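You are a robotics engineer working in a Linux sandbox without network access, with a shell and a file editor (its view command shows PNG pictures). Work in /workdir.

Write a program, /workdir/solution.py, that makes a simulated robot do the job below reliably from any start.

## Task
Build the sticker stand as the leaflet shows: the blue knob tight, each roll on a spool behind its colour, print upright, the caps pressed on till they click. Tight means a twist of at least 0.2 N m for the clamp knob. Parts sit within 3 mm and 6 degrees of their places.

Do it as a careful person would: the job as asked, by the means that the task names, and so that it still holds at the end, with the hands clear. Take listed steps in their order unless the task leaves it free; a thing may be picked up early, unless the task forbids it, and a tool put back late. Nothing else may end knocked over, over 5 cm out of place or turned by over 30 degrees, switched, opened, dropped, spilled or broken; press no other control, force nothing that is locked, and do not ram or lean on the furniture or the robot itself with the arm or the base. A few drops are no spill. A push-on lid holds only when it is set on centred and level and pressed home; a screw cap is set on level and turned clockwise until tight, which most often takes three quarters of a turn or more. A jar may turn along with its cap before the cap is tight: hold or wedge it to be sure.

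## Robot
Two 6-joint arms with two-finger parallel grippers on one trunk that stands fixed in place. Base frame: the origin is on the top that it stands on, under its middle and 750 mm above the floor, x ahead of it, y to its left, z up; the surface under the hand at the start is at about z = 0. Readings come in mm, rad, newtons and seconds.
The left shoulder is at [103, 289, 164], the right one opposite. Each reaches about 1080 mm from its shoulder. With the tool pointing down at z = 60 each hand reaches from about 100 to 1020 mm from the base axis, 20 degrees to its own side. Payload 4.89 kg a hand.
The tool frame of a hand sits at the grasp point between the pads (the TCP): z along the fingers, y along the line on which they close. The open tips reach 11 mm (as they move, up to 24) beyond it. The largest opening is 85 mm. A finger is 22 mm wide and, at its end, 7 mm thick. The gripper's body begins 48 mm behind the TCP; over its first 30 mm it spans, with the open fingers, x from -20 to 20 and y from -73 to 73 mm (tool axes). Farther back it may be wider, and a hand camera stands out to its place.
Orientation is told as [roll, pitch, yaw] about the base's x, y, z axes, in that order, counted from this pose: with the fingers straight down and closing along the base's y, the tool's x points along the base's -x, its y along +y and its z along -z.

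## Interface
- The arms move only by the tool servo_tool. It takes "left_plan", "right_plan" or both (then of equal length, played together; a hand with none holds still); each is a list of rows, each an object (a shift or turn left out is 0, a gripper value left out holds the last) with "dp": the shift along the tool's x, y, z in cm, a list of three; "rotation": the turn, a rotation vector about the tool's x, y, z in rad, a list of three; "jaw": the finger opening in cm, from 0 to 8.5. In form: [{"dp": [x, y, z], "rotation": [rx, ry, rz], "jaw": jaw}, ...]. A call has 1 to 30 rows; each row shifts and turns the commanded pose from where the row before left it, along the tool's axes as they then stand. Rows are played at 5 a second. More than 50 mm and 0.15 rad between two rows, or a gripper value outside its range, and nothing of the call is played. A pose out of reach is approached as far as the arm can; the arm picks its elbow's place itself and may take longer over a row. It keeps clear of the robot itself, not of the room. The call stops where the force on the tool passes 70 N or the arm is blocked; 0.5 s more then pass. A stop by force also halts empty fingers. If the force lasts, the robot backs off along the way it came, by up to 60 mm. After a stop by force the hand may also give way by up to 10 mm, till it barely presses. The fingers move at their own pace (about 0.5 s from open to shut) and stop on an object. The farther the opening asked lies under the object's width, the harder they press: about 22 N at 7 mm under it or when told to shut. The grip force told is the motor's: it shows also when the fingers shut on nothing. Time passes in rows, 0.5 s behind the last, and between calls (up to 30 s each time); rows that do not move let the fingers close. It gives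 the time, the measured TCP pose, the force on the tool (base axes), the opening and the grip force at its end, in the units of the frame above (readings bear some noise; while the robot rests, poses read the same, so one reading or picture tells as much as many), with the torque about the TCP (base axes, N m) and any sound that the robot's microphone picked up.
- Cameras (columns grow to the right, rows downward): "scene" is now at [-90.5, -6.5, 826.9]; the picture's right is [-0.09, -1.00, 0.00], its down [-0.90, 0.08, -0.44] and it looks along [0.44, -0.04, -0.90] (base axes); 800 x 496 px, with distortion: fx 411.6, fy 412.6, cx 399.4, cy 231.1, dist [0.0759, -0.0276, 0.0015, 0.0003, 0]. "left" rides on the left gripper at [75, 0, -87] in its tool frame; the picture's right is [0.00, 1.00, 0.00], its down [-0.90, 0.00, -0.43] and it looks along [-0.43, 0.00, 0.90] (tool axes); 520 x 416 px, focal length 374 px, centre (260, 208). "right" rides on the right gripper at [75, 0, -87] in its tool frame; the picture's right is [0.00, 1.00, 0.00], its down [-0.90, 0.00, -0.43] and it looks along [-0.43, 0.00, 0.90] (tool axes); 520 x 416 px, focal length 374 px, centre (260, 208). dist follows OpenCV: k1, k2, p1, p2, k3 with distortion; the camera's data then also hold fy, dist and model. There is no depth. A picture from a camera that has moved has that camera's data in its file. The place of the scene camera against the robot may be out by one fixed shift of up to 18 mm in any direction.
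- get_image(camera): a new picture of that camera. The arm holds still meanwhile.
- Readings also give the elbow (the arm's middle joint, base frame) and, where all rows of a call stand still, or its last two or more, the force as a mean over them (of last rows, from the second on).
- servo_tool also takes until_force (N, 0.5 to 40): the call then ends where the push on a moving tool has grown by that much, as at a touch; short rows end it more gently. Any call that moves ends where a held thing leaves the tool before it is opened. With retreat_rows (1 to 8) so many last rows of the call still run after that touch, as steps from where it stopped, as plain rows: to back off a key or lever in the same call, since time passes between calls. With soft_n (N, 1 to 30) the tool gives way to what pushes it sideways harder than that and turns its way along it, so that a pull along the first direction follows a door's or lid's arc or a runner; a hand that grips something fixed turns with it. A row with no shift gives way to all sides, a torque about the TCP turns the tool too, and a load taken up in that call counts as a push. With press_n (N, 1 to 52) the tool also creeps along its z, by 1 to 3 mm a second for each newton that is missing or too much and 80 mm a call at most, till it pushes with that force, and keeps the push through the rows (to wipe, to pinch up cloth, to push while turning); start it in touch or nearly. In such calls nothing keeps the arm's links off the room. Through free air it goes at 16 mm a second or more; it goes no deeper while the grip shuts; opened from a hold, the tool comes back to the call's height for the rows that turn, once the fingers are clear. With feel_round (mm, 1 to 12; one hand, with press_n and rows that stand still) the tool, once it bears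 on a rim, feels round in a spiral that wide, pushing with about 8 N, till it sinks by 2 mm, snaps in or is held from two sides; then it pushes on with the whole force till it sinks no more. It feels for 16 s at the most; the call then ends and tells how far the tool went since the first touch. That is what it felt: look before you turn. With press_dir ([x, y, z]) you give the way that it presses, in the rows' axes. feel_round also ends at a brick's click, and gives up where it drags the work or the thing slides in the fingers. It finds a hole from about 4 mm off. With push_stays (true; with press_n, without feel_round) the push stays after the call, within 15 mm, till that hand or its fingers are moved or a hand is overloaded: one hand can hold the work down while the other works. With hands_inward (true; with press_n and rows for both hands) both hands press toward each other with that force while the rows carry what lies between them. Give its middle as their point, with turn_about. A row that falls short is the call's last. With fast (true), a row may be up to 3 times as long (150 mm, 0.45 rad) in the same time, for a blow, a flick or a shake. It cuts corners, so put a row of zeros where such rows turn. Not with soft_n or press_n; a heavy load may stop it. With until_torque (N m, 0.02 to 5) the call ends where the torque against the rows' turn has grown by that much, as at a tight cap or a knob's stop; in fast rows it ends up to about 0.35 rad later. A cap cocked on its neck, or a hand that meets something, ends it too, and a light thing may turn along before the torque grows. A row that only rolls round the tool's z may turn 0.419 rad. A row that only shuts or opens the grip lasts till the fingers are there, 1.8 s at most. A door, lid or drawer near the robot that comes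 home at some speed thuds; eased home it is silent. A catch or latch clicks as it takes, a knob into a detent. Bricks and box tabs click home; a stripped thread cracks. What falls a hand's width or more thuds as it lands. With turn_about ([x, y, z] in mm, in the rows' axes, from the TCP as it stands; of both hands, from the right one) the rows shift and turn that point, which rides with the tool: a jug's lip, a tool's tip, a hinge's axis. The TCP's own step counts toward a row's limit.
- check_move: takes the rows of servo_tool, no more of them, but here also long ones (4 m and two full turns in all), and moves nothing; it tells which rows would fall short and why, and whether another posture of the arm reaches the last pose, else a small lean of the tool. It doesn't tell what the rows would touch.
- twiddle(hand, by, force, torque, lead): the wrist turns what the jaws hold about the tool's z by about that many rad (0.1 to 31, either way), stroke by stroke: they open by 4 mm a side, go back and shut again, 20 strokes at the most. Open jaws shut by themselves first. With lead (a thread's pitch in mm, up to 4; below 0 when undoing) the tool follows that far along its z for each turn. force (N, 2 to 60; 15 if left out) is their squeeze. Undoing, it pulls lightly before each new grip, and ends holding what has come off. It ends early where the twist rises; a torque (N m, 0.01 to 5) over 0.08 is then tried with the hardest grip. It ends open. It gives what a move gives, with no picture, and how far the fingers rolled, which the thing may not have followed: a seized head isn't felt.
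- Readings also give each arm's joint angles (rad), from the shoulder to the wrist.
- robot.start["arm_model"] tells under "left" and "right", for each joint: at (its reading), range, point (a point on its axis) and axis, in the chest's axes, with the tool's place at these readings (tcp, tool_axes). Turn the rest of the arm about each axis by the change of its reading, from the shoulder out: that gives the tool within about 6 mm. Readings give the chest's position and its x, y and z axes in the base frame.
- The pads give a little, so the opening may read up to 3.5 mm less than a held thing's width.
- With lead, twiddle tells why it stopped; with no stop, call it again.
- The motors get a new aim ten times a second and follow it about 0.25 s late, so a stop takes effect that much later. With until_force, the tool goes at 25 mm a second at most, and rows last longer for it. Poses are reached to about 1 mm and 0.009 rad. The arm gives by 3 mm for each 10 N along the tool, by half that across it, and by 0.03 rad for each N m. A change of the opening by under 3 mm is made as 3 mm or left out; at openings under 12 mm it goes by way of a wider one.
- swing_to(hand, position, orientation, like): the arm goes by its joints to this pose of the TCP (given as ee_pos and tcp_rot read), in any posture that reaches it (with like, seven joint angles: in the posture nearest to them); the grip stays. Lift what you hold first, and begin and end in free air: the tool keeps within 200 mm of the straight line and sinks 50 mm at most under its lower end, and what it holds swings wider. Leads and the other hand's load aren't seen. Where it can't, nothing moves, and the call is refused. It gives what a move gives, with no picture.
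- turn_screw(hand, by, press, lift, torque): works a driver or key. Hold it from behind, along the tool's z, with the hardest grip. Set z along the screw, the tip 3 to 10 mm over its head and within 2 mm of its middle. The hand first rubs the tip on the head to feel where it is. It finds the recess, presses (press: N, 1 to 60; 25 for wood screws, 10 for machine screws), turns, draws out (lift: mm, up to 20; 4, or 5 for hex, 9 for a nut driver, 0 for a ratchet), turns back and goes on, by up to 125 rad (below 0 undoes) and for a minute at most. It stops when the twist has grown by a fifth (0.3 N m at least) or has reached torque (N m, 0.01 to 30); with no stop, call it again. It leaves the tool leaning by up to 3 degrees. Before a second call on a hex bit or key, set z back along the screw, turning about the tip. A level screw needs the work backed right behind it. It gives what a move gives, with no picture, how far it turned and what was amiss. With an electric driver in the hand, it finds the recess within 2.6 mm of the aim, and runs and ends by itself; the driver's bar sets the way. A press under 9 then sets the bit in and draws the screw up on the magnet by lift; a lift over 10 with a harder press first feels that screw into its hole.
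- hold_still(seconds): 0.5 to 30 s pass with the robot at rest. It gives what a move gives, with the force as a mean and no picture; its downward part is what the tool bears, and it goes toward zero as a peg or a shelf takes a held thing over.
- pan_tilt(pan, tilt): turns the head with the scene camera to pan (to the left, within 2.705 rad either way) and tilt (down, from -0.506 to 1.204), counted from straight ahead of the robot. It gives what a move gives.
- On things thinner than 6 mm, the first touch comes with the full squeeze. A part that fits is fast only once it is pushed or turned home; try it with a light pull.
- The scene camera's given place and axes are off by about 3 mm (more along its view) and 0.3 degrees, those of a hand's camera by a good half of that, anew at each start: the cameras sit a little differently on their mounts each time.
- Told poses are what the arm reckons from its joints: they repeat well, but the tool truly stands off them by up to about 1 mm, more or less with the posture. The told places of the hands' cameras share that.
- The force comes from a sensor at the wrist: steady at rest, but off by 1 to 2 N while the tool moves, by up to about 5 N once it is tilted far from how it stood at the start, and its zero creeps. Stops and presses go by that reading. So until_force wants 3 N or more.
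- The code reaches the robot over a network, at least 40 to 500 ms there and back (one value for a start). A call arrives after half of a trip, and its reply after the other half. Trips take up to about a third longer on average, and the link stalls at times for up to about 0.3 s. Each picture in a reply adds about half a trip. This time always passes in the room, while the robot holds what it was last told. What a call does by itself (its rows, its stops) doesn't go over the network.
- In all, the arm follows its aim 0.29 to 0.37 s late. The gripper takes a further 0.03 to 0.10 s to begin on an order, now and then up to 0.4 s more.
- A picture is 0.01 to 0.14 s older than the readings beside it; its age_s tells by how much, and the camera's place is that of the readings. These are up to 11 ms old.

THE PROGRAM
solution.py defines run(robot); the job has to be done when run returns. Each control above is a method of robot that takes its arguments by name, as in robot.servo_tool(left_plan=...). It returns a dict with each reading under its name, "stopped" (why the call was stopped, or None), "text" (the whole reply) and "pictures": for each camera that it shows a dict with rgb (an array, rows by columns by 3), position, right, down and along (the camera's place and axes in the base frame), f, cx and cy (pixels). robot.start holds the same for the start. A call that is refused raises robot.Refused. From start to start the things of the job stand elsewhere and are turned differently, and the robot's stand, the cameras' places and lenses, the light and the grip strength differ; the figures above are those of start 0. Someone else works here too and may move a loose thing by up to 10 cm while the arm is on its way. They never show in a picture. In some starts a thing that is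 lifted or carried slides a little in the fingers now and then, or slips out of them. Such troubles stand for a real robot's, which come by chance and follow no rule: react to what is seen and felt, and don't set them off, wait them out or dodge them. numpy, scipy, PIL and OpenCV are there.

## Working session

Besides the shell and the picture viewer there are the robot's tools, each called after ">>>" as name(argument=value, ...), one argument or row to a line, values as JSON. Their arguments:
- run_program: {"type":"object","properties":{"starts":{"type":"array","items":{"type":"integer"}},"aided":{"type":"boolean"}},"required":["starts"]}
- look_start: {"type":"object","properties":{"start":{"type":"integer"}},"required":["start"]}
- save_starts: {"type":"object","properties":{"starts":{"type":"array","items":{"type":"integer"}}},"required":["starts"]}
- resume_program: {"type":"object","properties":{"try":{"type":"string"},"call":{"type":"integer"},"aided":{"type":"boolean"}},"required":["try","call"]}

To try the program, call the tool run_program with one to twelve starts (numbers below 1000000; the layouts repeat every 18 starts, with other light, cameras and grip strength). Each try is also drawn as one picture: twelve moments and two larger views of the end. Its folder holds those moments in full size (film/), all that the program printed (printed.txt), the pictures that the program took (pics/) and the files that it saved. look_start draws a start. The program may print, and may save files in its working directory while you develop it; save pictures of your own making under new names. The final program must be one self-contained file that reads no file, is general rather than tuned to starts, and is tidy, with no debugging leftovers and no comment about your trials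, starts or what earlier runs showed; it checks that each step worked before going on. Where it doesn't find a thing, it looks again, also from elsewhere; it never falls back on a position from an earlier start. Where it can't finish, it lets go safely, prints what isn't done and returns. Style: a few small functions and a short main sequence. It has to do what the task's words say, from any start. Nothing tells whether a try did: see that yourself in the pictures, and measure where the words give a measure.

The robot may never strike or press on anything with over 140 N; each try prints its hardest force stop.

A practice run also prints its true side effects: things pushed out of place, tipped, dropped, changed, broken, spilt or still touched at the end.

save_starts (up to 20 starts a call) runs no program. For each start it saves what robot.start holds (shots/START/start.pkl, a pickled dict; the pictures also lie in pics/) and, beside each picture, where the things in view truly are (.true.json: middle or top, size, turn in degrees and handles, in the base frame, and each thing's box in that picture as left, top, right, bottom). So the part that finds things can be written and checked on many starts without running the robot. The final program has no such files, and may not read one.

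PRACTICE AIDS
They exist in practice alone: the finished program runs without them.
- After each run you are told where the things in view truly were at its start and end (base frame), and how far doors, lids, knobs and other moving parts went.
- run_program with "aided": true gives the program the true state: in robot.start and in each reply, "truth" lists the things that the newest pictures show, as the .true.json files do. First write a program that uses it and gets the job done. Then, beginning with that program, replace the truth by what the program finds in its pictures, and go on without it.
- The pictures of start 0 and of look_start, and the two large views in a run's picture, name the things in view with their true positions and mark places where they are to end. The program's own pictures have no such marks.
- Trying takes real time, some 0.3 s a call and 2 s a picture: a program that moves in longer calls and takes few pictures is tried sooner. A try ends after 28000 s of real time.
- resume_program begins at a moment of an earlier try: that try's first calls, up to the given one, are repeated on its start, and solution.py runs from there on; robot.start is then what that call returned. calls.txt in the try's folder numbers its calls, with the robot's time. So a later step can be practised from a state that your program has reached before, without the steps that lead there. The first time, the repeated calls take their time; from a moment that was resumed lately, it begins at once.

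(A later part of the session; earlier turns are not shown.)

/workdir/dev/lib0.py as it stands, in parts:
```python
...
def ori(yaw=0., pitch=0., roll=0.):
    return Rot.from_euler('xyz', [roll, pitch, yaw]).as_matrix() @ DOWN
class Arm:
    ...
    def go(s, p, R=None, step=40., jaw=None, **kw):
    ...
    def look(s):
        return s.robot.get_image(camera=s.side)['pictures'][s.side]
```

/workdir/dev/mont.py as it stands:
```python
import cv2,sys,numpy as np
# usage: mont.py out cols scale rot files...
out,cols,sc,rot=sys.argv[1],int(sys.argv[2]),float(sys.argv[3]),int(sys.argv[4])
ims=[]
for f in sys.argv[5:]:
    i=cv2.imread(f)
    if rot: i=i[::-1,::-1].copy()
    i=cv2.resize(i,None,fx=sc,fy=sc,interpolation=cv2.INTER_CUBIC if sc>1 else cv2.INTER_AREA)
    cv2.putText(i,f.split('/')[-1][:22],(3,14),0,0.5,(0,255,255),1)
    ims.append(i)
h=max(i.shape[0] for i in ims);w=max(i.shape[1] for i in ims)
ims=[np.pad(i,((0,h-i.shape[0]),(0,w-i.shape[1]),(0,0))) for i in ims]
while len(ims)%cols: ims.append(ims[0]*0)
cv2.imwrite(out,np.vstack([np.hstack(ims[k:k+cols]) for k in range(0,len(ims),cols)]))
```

View /workdir/pics/a.png

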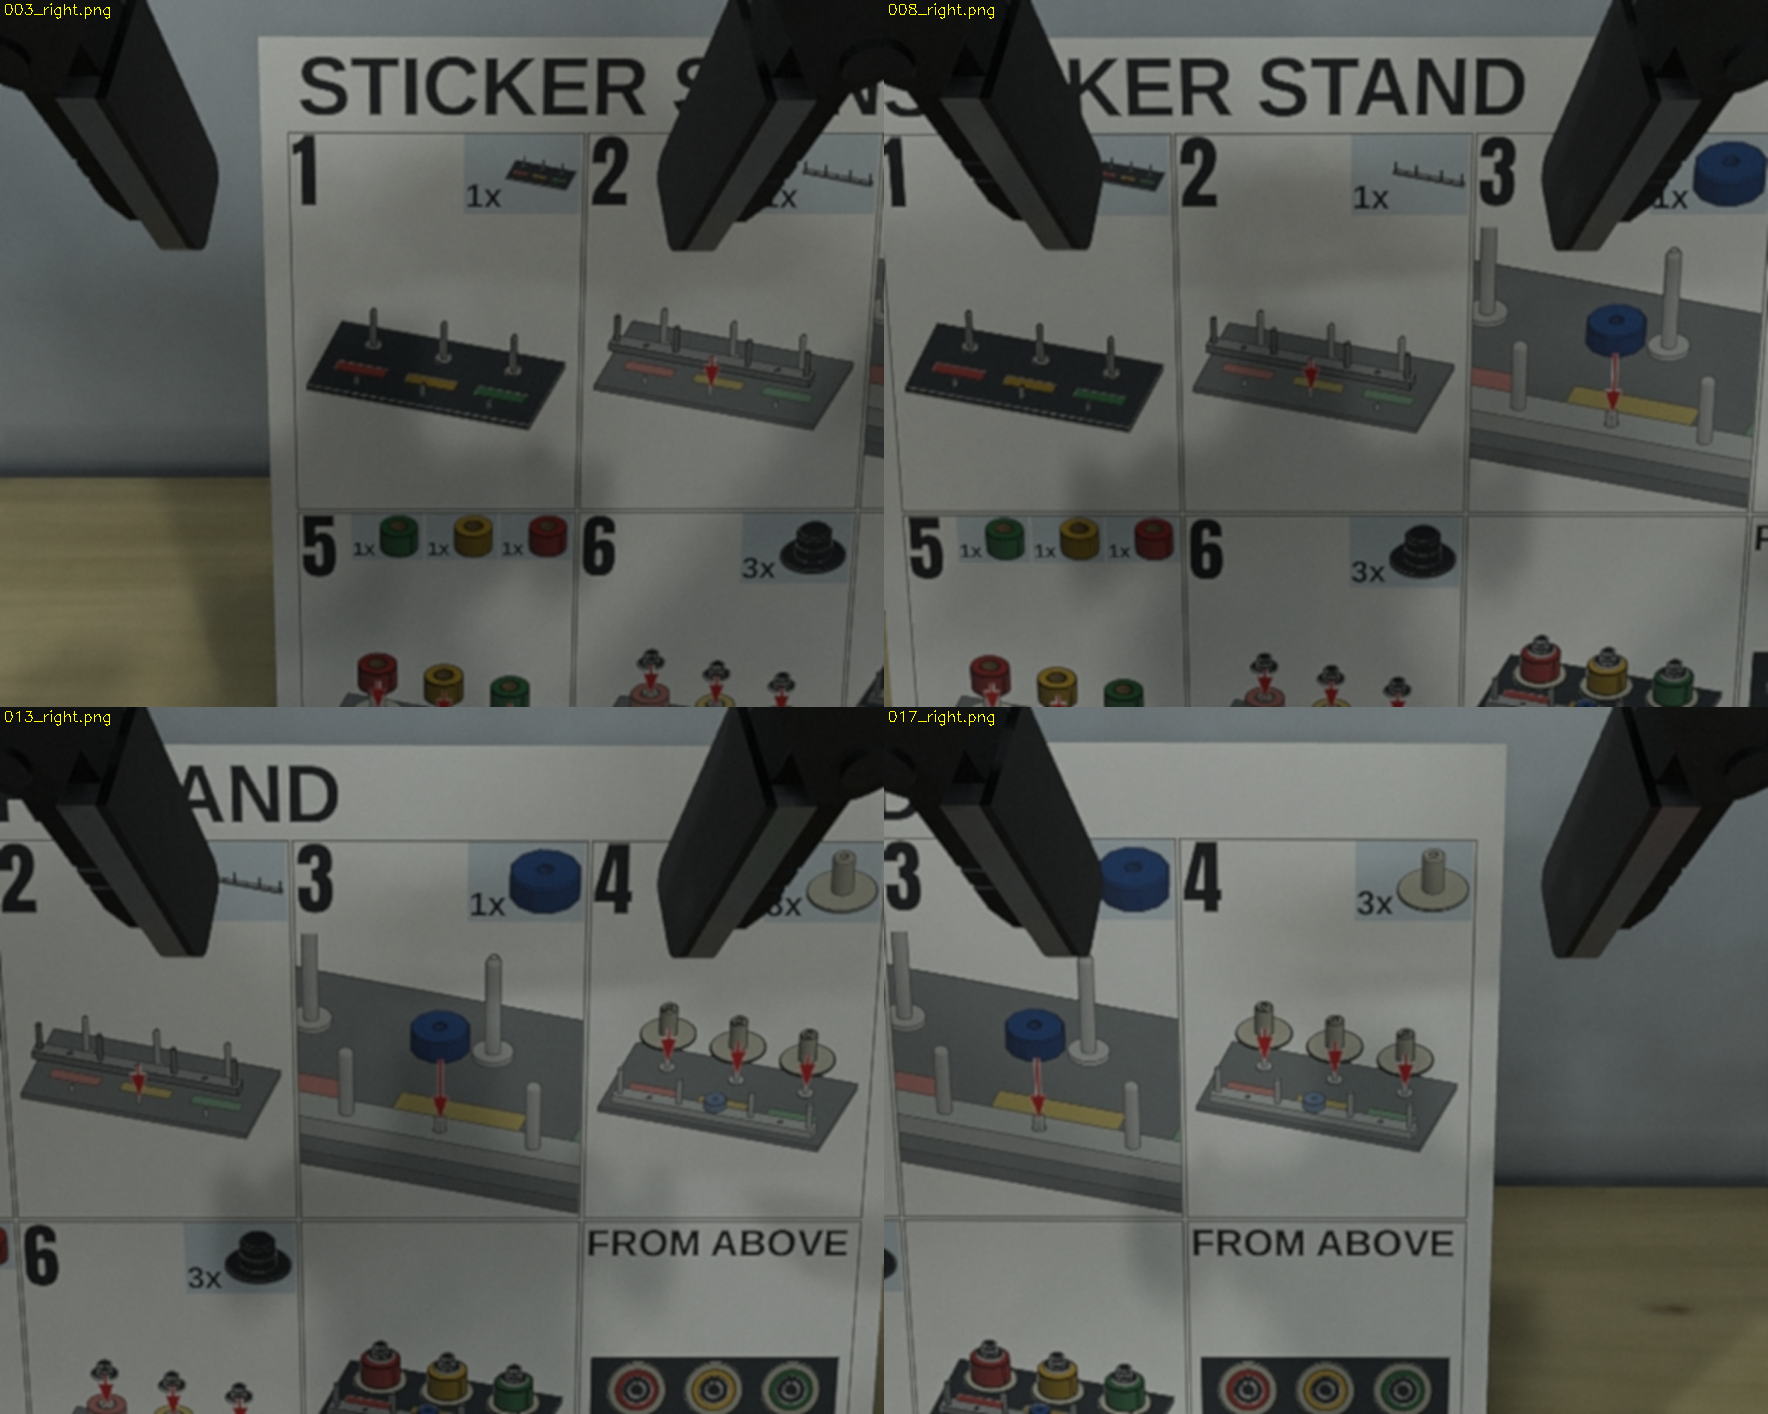

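View /workdir/pics/b.png

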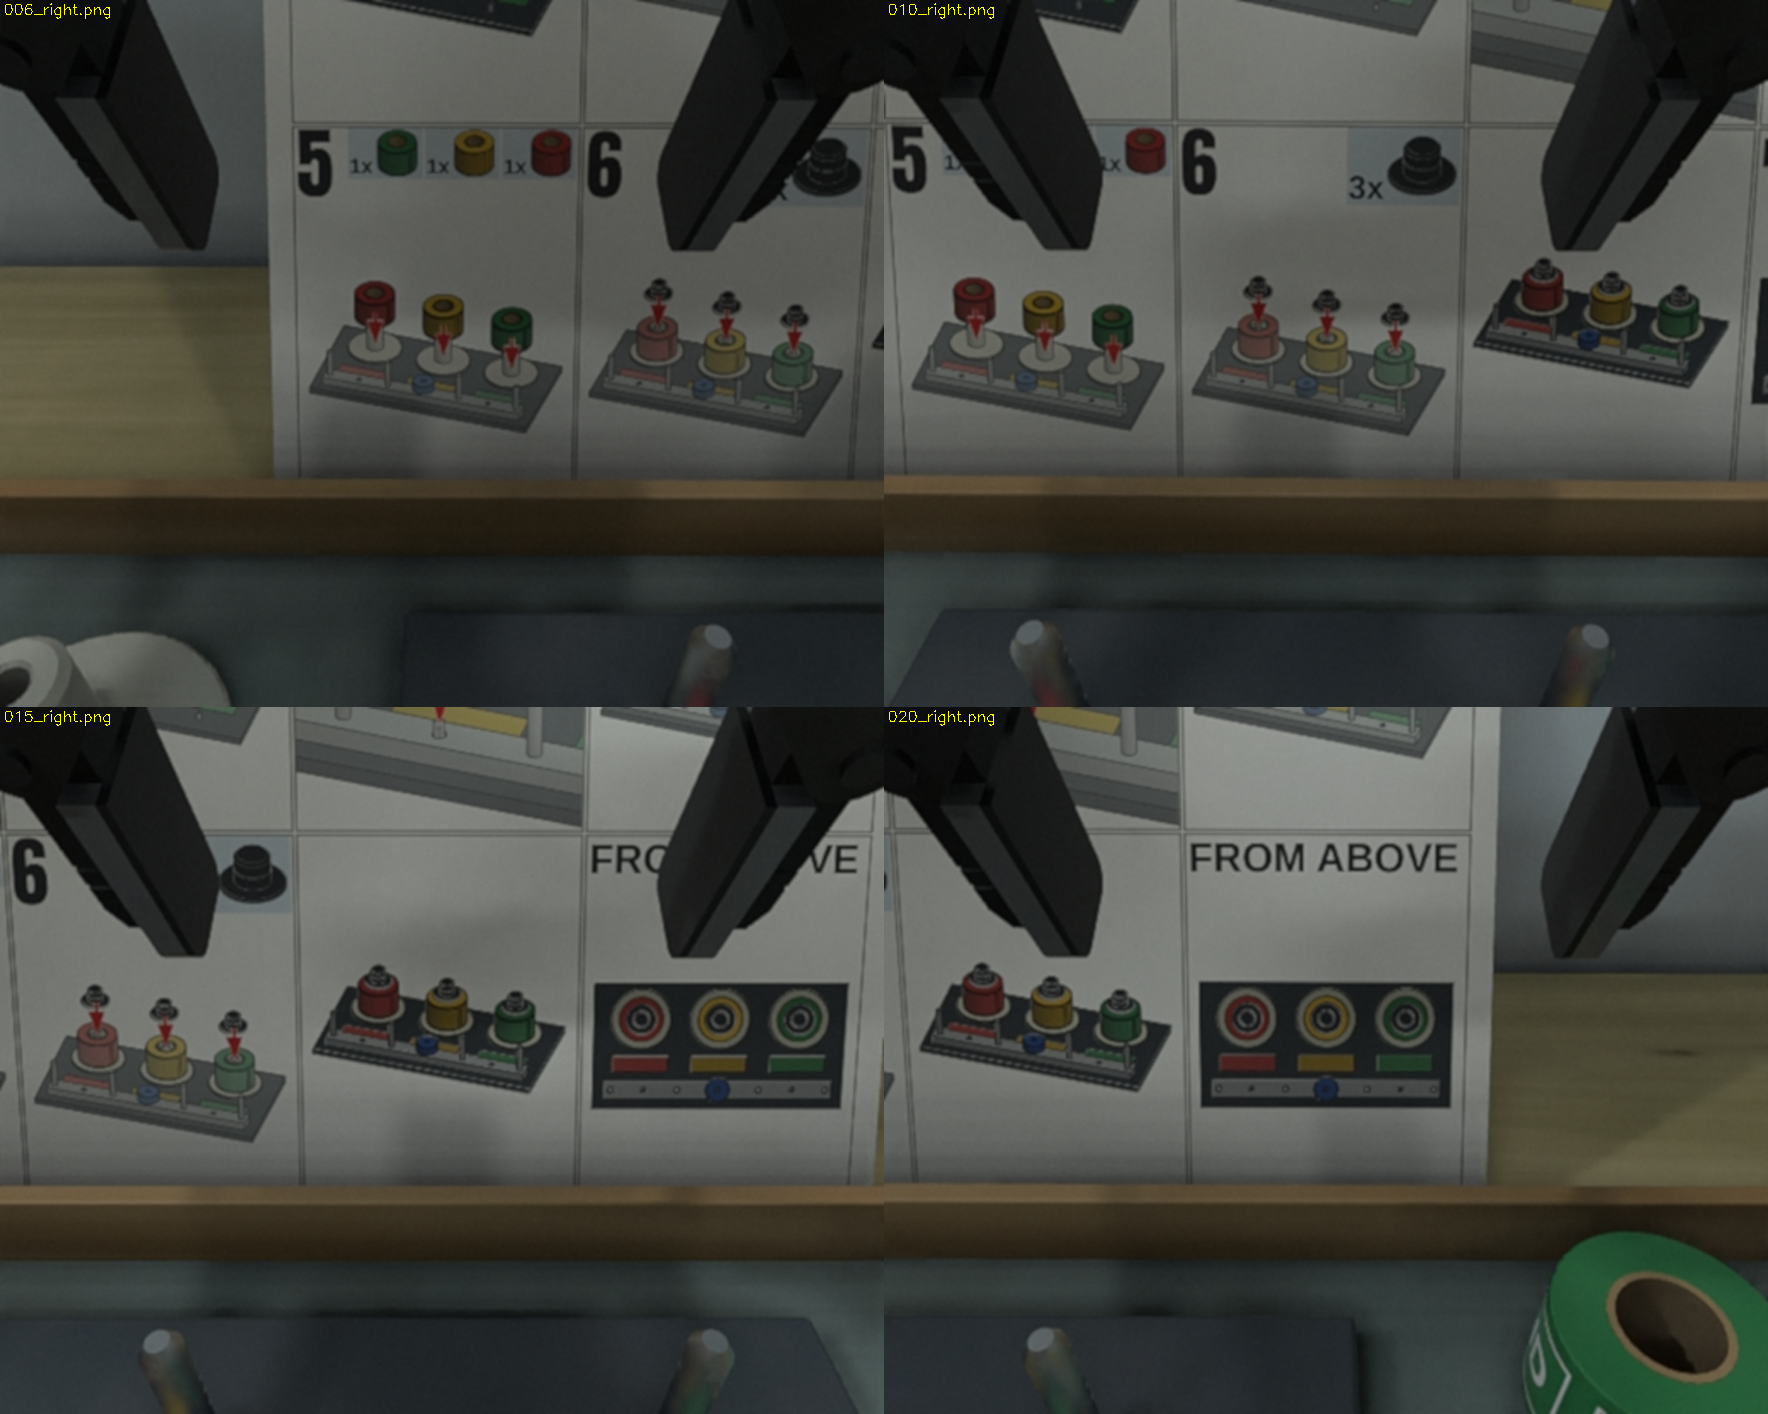

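View /workdir/pics/c.png

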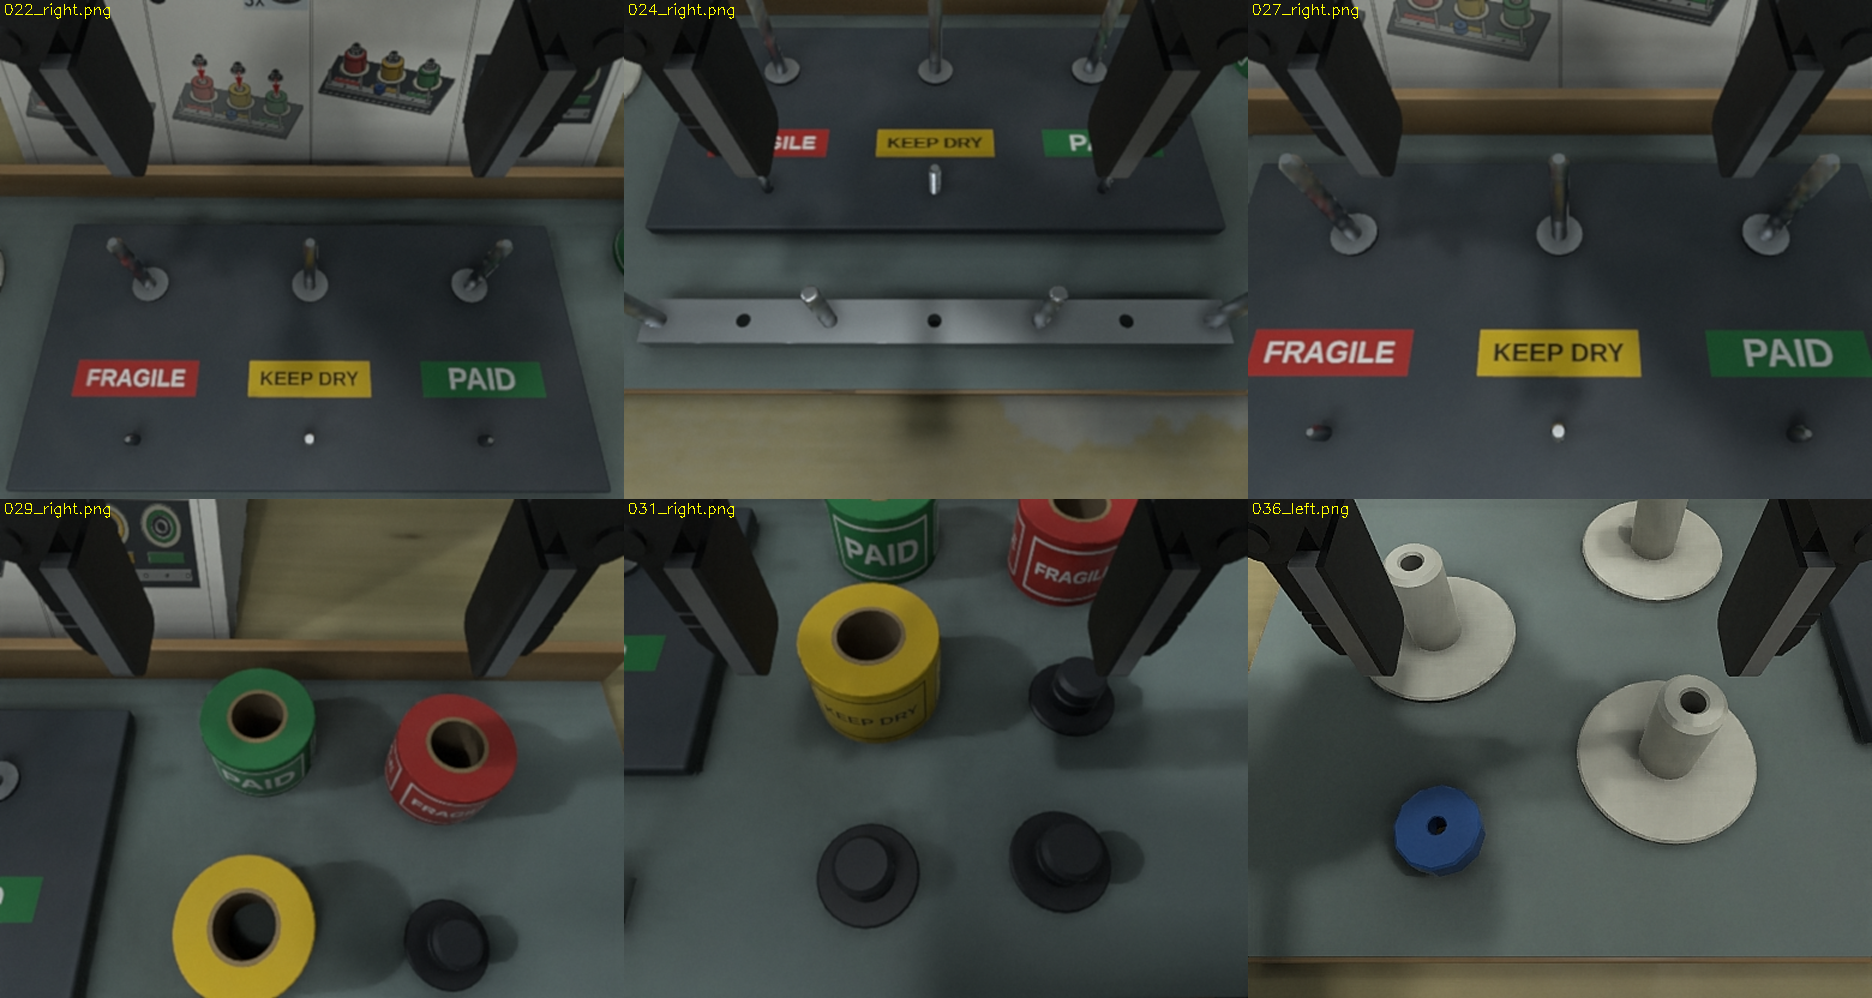

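View /workdir/runs/002_start0/film.png

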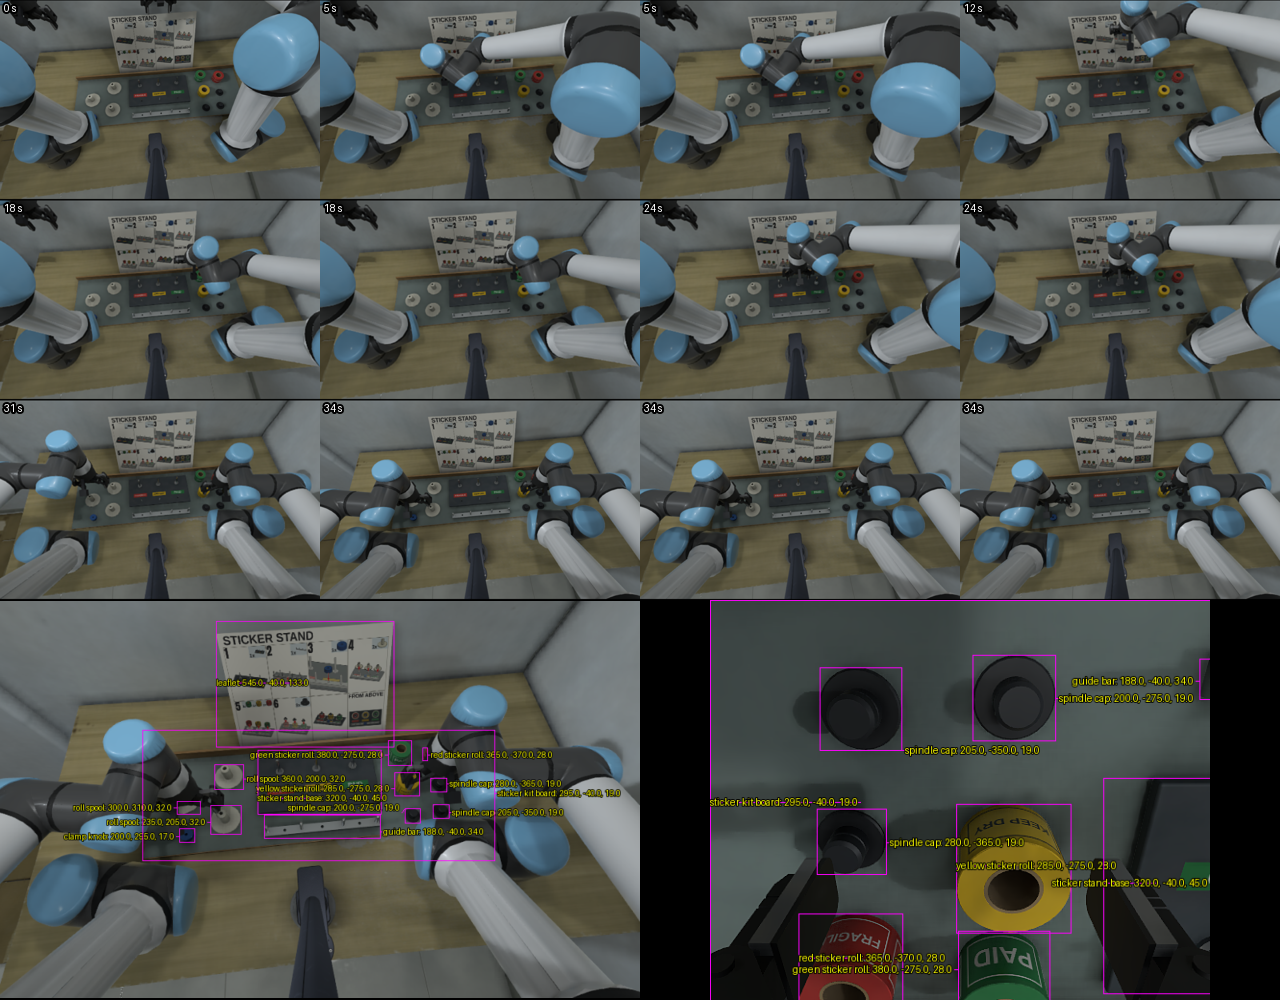

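```bash
cd /workdir; ls runs/002_start0/film; cat runs/002_start0/printed.txt | head -30; cat runs/002_start0/pics/024_right.json
```

```text
00_0s.png
01_5s.png
02_5s.png
03_12s.png
04_18s.png
05_18s.png
06_24s.png
07_24s.png
08_31s.png
09_34s.png
10_34s.png
11_34s.png
right go [400 -63 330] -> [399.8 -63.3 329.5] [0.0, -0.003, 0.0] f [0.4 0.2 0. ] w 85.1 None t 1.6
clock: 1.6
left_ee_pos: [539.0, 434.2, 277.4]
left_tcp_rot: [-0.002, 0.0, -0.002]
left_ft_force: [-0.3, -0.1, 0.1]
left_moment: [0.01, -0.05, 0.01]
left_width: 85.1
left_finger_force: 0.1
left_joint angles: [-0.314, -0.061, 0.0, 1.808, 1.747, 1.569, -0.314]
left_elbow: [38.1, 404.8, 587.9]
right_ee_pos: [399.8, -63.3, 329.5]
right_tcp_rot: [0.0, -0.003, 0.0]
right_ft_force: [0.4, 0.2, 0.0]
right_moment: [-0.03, 0.07, -0.02]
right_width: 85.1
right_finger_force: 0.0
right_joint angles: [0.534, -0.044, 0.0, 1.658, 1.618, 1.573, 0.534]
right_elbow: [41.1, -423.1, 588.9]
right joints allow a turn about the tool's z of: [2.443, -3.491]
chest position: [-0.0, -0.1, 163.8]
chest axes: [[1.0, -0.0001, 0.0], [0.0001, 1.0, 0.0], [0.0, 0.0, 1.0]]
head pan, tilt: [-0.094, 1.117]
dict_keys(['stopped', 'text', 'clock', 'left_ee_pos', 'left_tcp_rot', 'left_ft_force', 'left_moment', 'left_width', 'left_finger_force', 'left_joint angles', 'left_elbow', 'right_ee_pos', 'right_tcp_rot', 'right_ft_force', 'right_moment', 'right_width', 'right_finger_force', 'right_joint angles', 'right_elbow', "right joints allow a turn about the tool's z of", 'chest position', 'chest axes', 'head pan, tilt', 'truth', 'pictures']) dict_keys([])
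right go [475 110 265] -> [474.6 110.4 264.9] [-0.002, -0.494, -0.003] f [ 0.1  1.2 -1.4] w 85.1 None t 3.5
right go [400 110 150] -> [400.5 109.9 149.8] [0.0, -0.506, 0.001] f [ 0.5  1.  -1.3] w 85.1 None t 5.4
right go [475  10 265] -> [475.7  10.1 264.8] [0.007, -0.494, 0.0] f [ 0.1  1.2 -1.2] w 85.1 None t 7.6
right go [400  10 150] -> [400.6   9.2 149.8] [-0.005, -0.506, 0.006] f [ 0.4  1.5 -1. ] w 85.1 None t 9.5
right go [475 -90 265] -> [474.8 -89.6 264.4] [0.0, -0.501, -0.004] f [ 0.   1.3 -1.2] w 85.1 None t 11.9
right go [400 -90 150] -> [399.9 -90.2 151. ] [0.0, -0.503, -0.004] f [ 0.7  0.7 -0.9] w 85.1 None t 13.8
right go [ 475 -190  265] -> [ 475.6 -190.1  264.1] [0.001, -0.498, 0.002] f [ 0.4  1.1 -1.4] w 85.1 None t 16.0
{"position": [125.5, -40.9, 237.8], "right": [-0.0023, 1.0, 0.0039], "down": [0.9026, 0.0004, 0.4306], "along": [0.4306, 0.0046, -0.9026], "f": 373.5, "cx": 260.0, "cy": 208.0, "age_s": 0.019}
```

```bash
cd /workdir; cat dev/lib0.py > solution.py; cat >> solution.py <<'E'
def chk(A,p,R):
    rv = Rot.from_matrix(A.R.T @ R).as_rotvec()
    r = A.robot.check_move(**{A.side+'_plan':[{'dp':(A.R.T@(np.array(p,float)-A.p)/10).tolist(),'rotation':rv.tolist()}]})
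    return r
def run(robot):
    L, R = Arm(robot,'left'), Arm(robot,'right')
    R.go([330,-200,200]); L.go([330,300,250])
    r=chk(R,[200,-275,25],ori()); print({k:v for k,v in r.items() if k!='pictures'})
    for p in ([200,-275,25],[205,-350,25],[205,-400,25],[280,-415,25],[200,-325,25],[105,-6,15],[200,295,20]):
        for yaw in (0,1.57,-1.57,3.1,-3.1):
            print(p,yaw,chk(R,p,ori(yaw))['text'])
    # views
    for yaw,p in ((0,[270,-40,110]),(0,[340,-40,120]),(1.57,[300,-40,130]),(-1.57,[300,-40,130]),(-3.0,[300,-40,130]),(-1.57,[300,-40,200])):
        r=R.go(p,ori(yaw)); R.look(); print(r['right_joint angles'], r["right joints allow a turn about the tool's z of"])
    R.go([250,-40,150],ori(0,0))
    R.go([230,-40,110],ori(0,-0.5)); R.look()
    R.go([310,-40,110],ori(0,-0.6)); R.look()
    R.go([210,-40,110],ori(1.57,0)); R.look()
    R.go([190,-40,90],ori(1.57,0)); R.look()
    R.go([200,-40,110],ori(0,0)); R.look()
    R.go([260,-200,150],ori(-1.57,0)); R.look()
    R.go([260,-230,100],ori(-1.57,-0.5)); R.look()
    R.go([300,-100,150],ori(0,0))
    R.go([260,190,110],ori(1.57,-0.5)); R.look()
    R.go([220,270,100],ori(1.57,-0.0)); R.look()
E
```

```text
(no output)
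```

>>> run_program(
  starts=[0],
)

```text
start 0: the program ran to its end; ended at 61 s after 70 calls; force stops 0; side effects: none; picture: runs/003_start0/film.png
truly, at the start (base frame, mm): roll spool middle [360.0, 200.0, 32.0], turned -90.0 degrees; red sticker roll middle [365.0, -370.0, 28.0], turned -90.0 degrees; roll spool middle [235.0, 205.0, 32.0], turned -90.0 degrees; yellow sticker roll middle [285.0, -275.0, 28.0], turned -90.0 degrees; roll spool middle [300.0, 310.0, 32.0], turned -90.0 degrees; green sticker roll middle [380.0, -275.0, 28.0], turned -90.0 degrees; guide bar middle [188.0, -40.0, 34.0], turned -90.0 degrees; spindle cap middle [200.0, -275.0, 19.0], turned -90.0 degrees; spindle cap middle [205.0, -350.0, 19.0], turned -90.0 degrees; spindle cap middle [280.0, -365.0, 19.0], turned -90.0 degrees; clamp knob middle [200.0, 295.0, 17.0], turned -90.0 degrees; leaflet middle [545.0, -40.0, 133.0], turned -90.0 degrees; sticker stand base middle [320.0, -40.0, 45.0], turned -90.0 degrees; sticker kit board middle [295.0, -40.0, 19.0], turned -90.0 degrees
truly, at the end (base frame, mm): roll spool middle [360.0, 200.0, 32.0], turned -90.0 degrees; roll spool middle [235.0, 205.0, 32.0], turned -90.0 degrees; yellow sticker roll middle [285.0, -275.0, 28.0], turned -90.0 degrees; roll spool middle [300.0, 310.0, 32.0], turned -90.0 degrees; green sticker roll middle [380.0, -275.0, 28.0], turned -90.0 degrees; guide bar middle [188.0, -40.0, 34.0], turned -90.0 degrees; clamp knob middle [200.0, 295.0, 17.0], turned -90.0 degrees; sticker kit board middle [295.0, -40.0, 19.0], turned -90.0 degrees; sticker stand base middle [320.0, -40.0, 45.0], turned -90.0 degrees; leaflet middle [545.0, -40.0, 133.0], turned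 -90.0 degrees
] rad about the base axes)
[200, 295, 20] -3.1 right hand would fall short: row 1 (row 1: joint 6 at its end (1 is at the shoulder); short by 182.0 mm and 1.047 rad; no clear posture reaches the last pose from here; it does with the tool turned by [-0.017, 0.262, 0.0] rad about the base axes)
right go [270 -40 110] -> [270.1 -40.  109.9] [-0.003, -0.002, 0.0] f [-0.2 -0.1 -0.2] w 85.1 None t 13.4
[0.754, 0.003, 0.0, 2.217, 2.217, 1.574, 0.754] [2.269, -3.665]
right go [340 -40 120] -> [340.5 -40.7 120.5] [0.002, 0.005, 0.0] f [-0.4 -0.6  0.1] w 85.1 None t 15.0
[0.644, 0.075, 0.0, 2.107, 2.18, 1.567, 0.644] [2.269, -3.665]
right go [300 -40 130] -> [299.9 -39.5 129.3] [0.0, 0.0, 1.571] f [ 0.1 -0.5  0. ] w 85.1 None t 18.7
[0.705, 0.007, 0.0, 2.152, 2.159, 1.571, -0.866] [3.84, -2.094]
right go [300 -40 130] -> [300.2 -39.3 129.2] [-0.003, -0.002, -1.573] f [ 0.3 -0.1 -0.3] w 85.1 None t 24.9
[0.705, 0.009, 0.0, 2.149, 2.154, 1.571, 2.278] [0.698, -5.236]
right go [300 -40 130] -> [300.4 -41.8 129.9] [-0.004, 0.005, -2.358] f [ 0.3  0.2 -0.2] w 85.1 None t 27.4
[0.7, 0.0, 0.0, 2.159, 2.166, 1.567, 3.058] [0.0, -6.109]
right go [300 -40 200] -> [300.  -39.4 199.8] [0.0, -0.001, -1.573] f [ 0.  -0.3 -0.1] w 85.1 None t 30.0
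[0.707, -0.08, 0.0, 2.032, 1.951, 1.573, 2.279] [0.698, -5.236]
right go [250 -40 150] -> [250.2 -39.7 151. ] [-0.003, 0.002, 0.0] f [ 0.2 -0.2 -0.1] w 85.1 None t 33.8
right go [230 -40 110] -> [230.2 -40.6 109.9] [0.002, -0.501, -0.003] f [ 0.7  1.3 -0.6] w 85.1 None t 35.4
right go [310 -40 110] -> [310.  -40.  110.2] [-0.003, -0.595, 0.005] f [ 0.2  1.  -1.1] w 85.1 None t 37.0
right go [210 -40 110] -> [209.3 -39.5 109.3] [-0.004, -0.004, 1.571] f [ 0.3 -0.1  0. ] w 85.1 None t 40.8
right go [190 -40  90] -> [190.1 -40.4  90.3] [-0.003, 0.005, 1.569] f [ 0.3 -0.2  0.1] w 85.1 None t 42.1
right go [200 -40 110] -> [200.4 -40.2 109.3] [0.002, -0.002, 0.004] f [-0.3 -0.3 -0.4] w 85.1 None t 45.9
right go [ 260 -200  150] -> [ 259.3 -200.3  149. ] [-0.005, 0.007, -1.577] f [-0.5 -0.1  0. ] w 85.1 None t 49.6
right go [ 260 -230  100] -> [ 260.6 -229.7  100.4] [0.002, -0.504, -1.571] f [0.3 0.4 0. ] w 85.1 None t 51.6
right go [ 300 -100  150] -> [ 299.6 -100.4  149.7] [0.002, 0.002, -0.002] f [-0.3 -0.7  0.1] w 85.1 None t 55.3
right go [260 190 110] -> [258.9 189.5 109.1] [-0.002, -0.496, 1.573] f [ 0.2  0.  -0.6] w 85.1 None t 58.8
right go [220 270 100] -> [226.8 255.8 102.2] [0.0, -0.089, 1.567] f [-0.1 -0.3 -0.5] w 85.1 None t 60.8
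```

```bash
cd /workdir; head -40 runs/003_start0/printed.txt | cut -c1-330; P=runs/003_start0/pics; ls $P | grep png | tr '\n' ' '; python3 dev/mont.py pics/a.png 4 0.95 1 $(ls $P/*right.png | tail -n +2)
```

```text
right go [ 330 -200  200] -> [ 329.2 -199.6  198.7] [0.002, -0.002, 0.0] f [ 0.3 -0.1 -0.2] w 85.1 None t 2.4
left go [330 300 250] -> [329.9 299.6 249.6] [0.0, -0.002, -0.002] f [ 1.3 -0.9 -0.4] w 85.1 None t 4.7
{'stopped': None, 'text': "right hand would fall short: row 1 (row 1: the arm would meet the robot's body; short by 44.0 mm and 0.0 rad; no clear posture reaches the last pose from here; it does with the tool turned by [-0.262, 0.0, 0.0] rad about the base axes)", 'right hand would fall short': "row 1 (row 1: the arm would meet 
[200, -275, 25] 0 right hand would fall short: row 1 (row 1: the arm would meet the robot's body; short by 44.0 mm and 0.0 rad; no clear posture reaches the last pose from here; it does with the tool turned by [-0.262, 0.0, 0.0] rad about the base axes)
[200, -275, 25] 1.57 right hand would fall short: row 1 (row 1: the arm would meet the robot's body; short by 36.0 mm and 0.244 rad; another posture of the arm reaches the last pose)
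[200, -275, 25] -1.57 right hand would fall short: row 1 (row 1: the arm would meet the robot's body; short by 36.0 mm and 0.244 rad; another posture of the arm reaches the last pose)
[200, -275, 25] 3.1 right hand would fall short: row 1 (row 1: the arm would meet the robot's body; short by 36.0 mm and 0.471 rad; another posture of the arm reaches the last pose)
[200, -275, 25] -3.1 right hand would fall short: row 1 (row 1: the arm would meet the robot's body; short by 36.0 mm and 0.489 rad; another posture of the arm reaches the last pose)
[205, -350, 25] 0 right hand would fall short: row 1 (row 1: the arm would meet the robot's body; short by 91.0 mm and 0.0 rad; no clear posture reaches the last pose from here; it does with the tool turned by [-0.367, 0.367, 0.0] rad about the base axes)
[205, -350, 25] 1.57 right hand would fall short: row 1 (row 1: the arm would meet the robot's body; short by 68.0 mm and 0.401 rad; no clear posture reaches the last pose from here; it does with the tool turned by [-0.367, 0.367, 0.0] rad about the base axes)
[205, -350, 25] -1.57 right hand would fall short: row 1 (row 1: the arm would meet the robot's body; short by 63.0 mm and 0.367 rad; no clear posture reaches the last pose from here; it does with the tool turned by [0.0, 0.524, 0.0] rad about the base axes)
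[205, -350, 25] 3.1 right hand would fall short: row 1 (row 1: the arm would meet the robot's body; short by 63.0 mm and 0.75 rad; no clear posture reaches the last pose from here; it does with the tool turned by [-0.262, 0.017, 0.0] rad about the base axes)
[205, -350, 25] -3.1 right hand would fall short: row 1 (row 1: the arm would meet the robot's body; short by 63.0 mm and 0.75 rad; no clear posture reaches the last pose from here; it does with the tool turned by [-0.262, -0.017, 0.0] rad about the base axes)
[205, -400, 25] 0 right hand would fall short: row 1 (row 1: the arm would meet the robot's body; short by 120.0 mm and 0.0 rad; no clear posture reaches the last pose from here; it does with the tool turned by [-0.367, 0.367, 0.0] rad about the base axes)
[205, -400, 25] 1.57 right hand would fall short: row 1 (row 1: the arm would meet the robot's body; short by 103.0 mm and 0.559 rad; no clear posture reaches the last pose from here)
[205, -400, 25] -1.57 right hand would fall short: row 1 (row 1: the arm would meet the robot's body; short by 84.0 mm and 0.454 rad; no clear posture reaches the last pose from here)
[205, -400, 25] 3.1 right hand would fall short: row 1 (row 1: the arm would meet the robot's body; short by 83.0 mm and 0.873 rad; no clear posture reaches the last pose from here; it does with the tool turned by [-0.524, 0.017, 0.0] rad about the base axes)
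[205, -400, 25] -3.1 right hand would fall short: row 1 (row 1: the arm would meet the robot's body; short by 103.0 mm and 1.1 rad; no clear posture reaches the last pose from here; it does with the tool turned by [-0.192, 0.175, 0.0] rad about the base axes)
[280, -415, 25] 0 right hand would fall short: row 1 (row 1: the arm would meet the robot's body; short by 38.0 mm and 0.0 rad; no clear posture reaches the last pose from here; it does with the tool turned by [-0.192, 0.192, 0.0] rad about the base axes)
[280, -415, 25] 1.57 right hand would fall short: row 1 (row 1: the arm would meet the robot's body; short by 37.0 mm and 0.209 rad; no clear posture reaches the last pose from here; it does with the tool turned by [-0.192, -0.192, 0.0] rad about the base axes)
[280, -415, 25] -1.57 right hand would fall short: row 1 (row 1: the arm would meet the robot's body; short by 37.0 mm and 0.209 rad; no clear posture reaches the last pose from here; it does with the tool turned by [0.0, 0.262, 0.0] rad about the base axes)
[280, -415, 25] 3.1 right hand would fall short: row 1 (row 1: joint 6 at its end (1 is at the shoulder); short by 44.0 mm and 0.471 rad; no clear posture reaches the last pose from here; it does with the tool turned by [-0.192, -0.175, 0.0] rad about the base axes)
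[280, -415, 25] -3.1 right hand would fall short: row 1 (row 1: the arm would meet the robot's body; short by 37.0 mm and 0.419 rad; no clear posture reaches the last pose from here; it does with the tool turned by [-0.175, -0.192, 0.0] rad about the base axes)
[200, -325, 25] 0 right hand would fall short: row 1 (row 1: the arm would meet the robot's body; short by 79.0 mm and 0.0 rad; no clear posture reaches the last pose from here; it does with the tool turned by [-0.524, 0.0, 0.0] rad about the base axes)
[200, -325, 25] 1.57 right hand would fall short: row 1 (row 1: the arm would meet the robot's body; short by 56.0 mm and 0.349 rad; no clear posture reaches the last pose from here; it does with the tool turned by [-0.367, -0.367, 0.0] rad about the base axes)
[200, -325, 25] -1.57 right hand would fall short: row 1 (row 1: the arm would meet the robot's body; short by 56.0 mm and 0.349 rad; no clear posture reaches the last pose from here; it does with the tool turned by [0.0, 0.524, 0.0] rad about the base axes)
[200, -325, 25] 3.1 right hand would fall short: row 1 (row 1: the arm would meet the robot's body; short by 56.0 mm and 0.698 rad; no clear posture reaches the last pose from here; it does with the tool turned by [-0.262, 0.017, 0.0] rad about the base axes)
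[200, -325, 25] -3.1 right hand would fall short: row 1 (row 1: the arm would meet the robot's body; short by 56.0 mm and 0.698 rad; no clear posture reaches the last pose from here; it does with the tool turned by [-0.262, -0.017, 0.0] rad about the base axes)
[105, -6, 15] 0 right hand would fall short: row 1 (row 1: the arm would meet the robot's body; short by 8.0 mm and 0.0 rad; no clear posture reaches the last pose from here; it does with the tool turned by [-0.192, 0.192, 0.0] rad about the base axes)
[105, -6, 15] 1.57 right hand would fall short: row 1 (row 1: the arm would meet the robot's body; short by 10.0 mm and 0.052 rad; no clear posture reaches the last pose from here; it does with the tool turned by [0.0, 0.524, 0.0] rad about the base axes)
[105, -6, 15] -1.57 right hand would fall short: row 1 (row 1: the arm would meet the robot's body; short by 10.0 mm and 0.052 rad; no clear posture reaches the last pose from here; it does with the tool turned by [0.0, 0.524, 0.0] rad about the base axes)
[105, -6, 15] 3.1 every row is in reach
[105, -6, 15] -3.1 right hand would fall short: row 1 (row 1: joint 6 at its end (1 is at the shoulder); short by 105.0 mm and 0.942 rad; another posture of the arm reaches the last pose)
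[200, 295, 20] 0 right hand would fall short: row 1 (row 1: the arm would meet the other arm; short by 95.0 mm and 0.0 rad; no clear posture reaches the last pose from here)
[200, 295, 20] 1.57 right hand would fall short: row 1 (row 1: the arm would meet the other arm; short by 55.0 mm and 0.157 rad; no clear posture reaches the last pose from here; it does with the tool turned by [0.0, 0.262, 0.0] rad about the base axes)
[200, 295, 20] -1.57 right hand would fall short: row 1 (row 1: the arm would meet the other arm; short by 48.0 mm and 0.14 rad; no clear posture reaches the last pose from here; it does with the tool turned by [0.0, 0.262, 0.0] rad about the base axes)
[200, 295, 20] 3.1 right hand would fall short: row 1 (row 1: the arm would meet the other arm; short by 32.0 mm and 0.175 rad; no clear posture reaches the last pose from here; it does with the tool turned by [0.017, 0.262, 0.0] rad about the base axes)
[200, 295, 20] -3.1 right hand would fall short: row 1 (row 1: joint 6 at its end (1 is at the shoulder); short by 182.0 mm and 1.047 rad; no clear posture reaches the last pose from here; it does with the tool turned by [-0.017, 0.262, 0.0] rad about the base axes)
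right go [270 -40 110] -> [270.1 -40.  109.9] [-0.003, -0.002, 0.0] f [-0.2 -0.1 -0.2] w 85.1 None t 13.4
[0.754, 0.003, 0.0, 2.217, 2.217, 1.574, 0.754] [2.269, -3.665]
000_left.png 000_right.png 000_scene.png 042_right.png 044_right.png 047_right.png 050_right.png 052_right.png 055_right.png 059_right.png 061_right.png 064_right.png 066_right.png 069_right.png 071_right.png 074_right.png 078_right.png 080_right.png 
```

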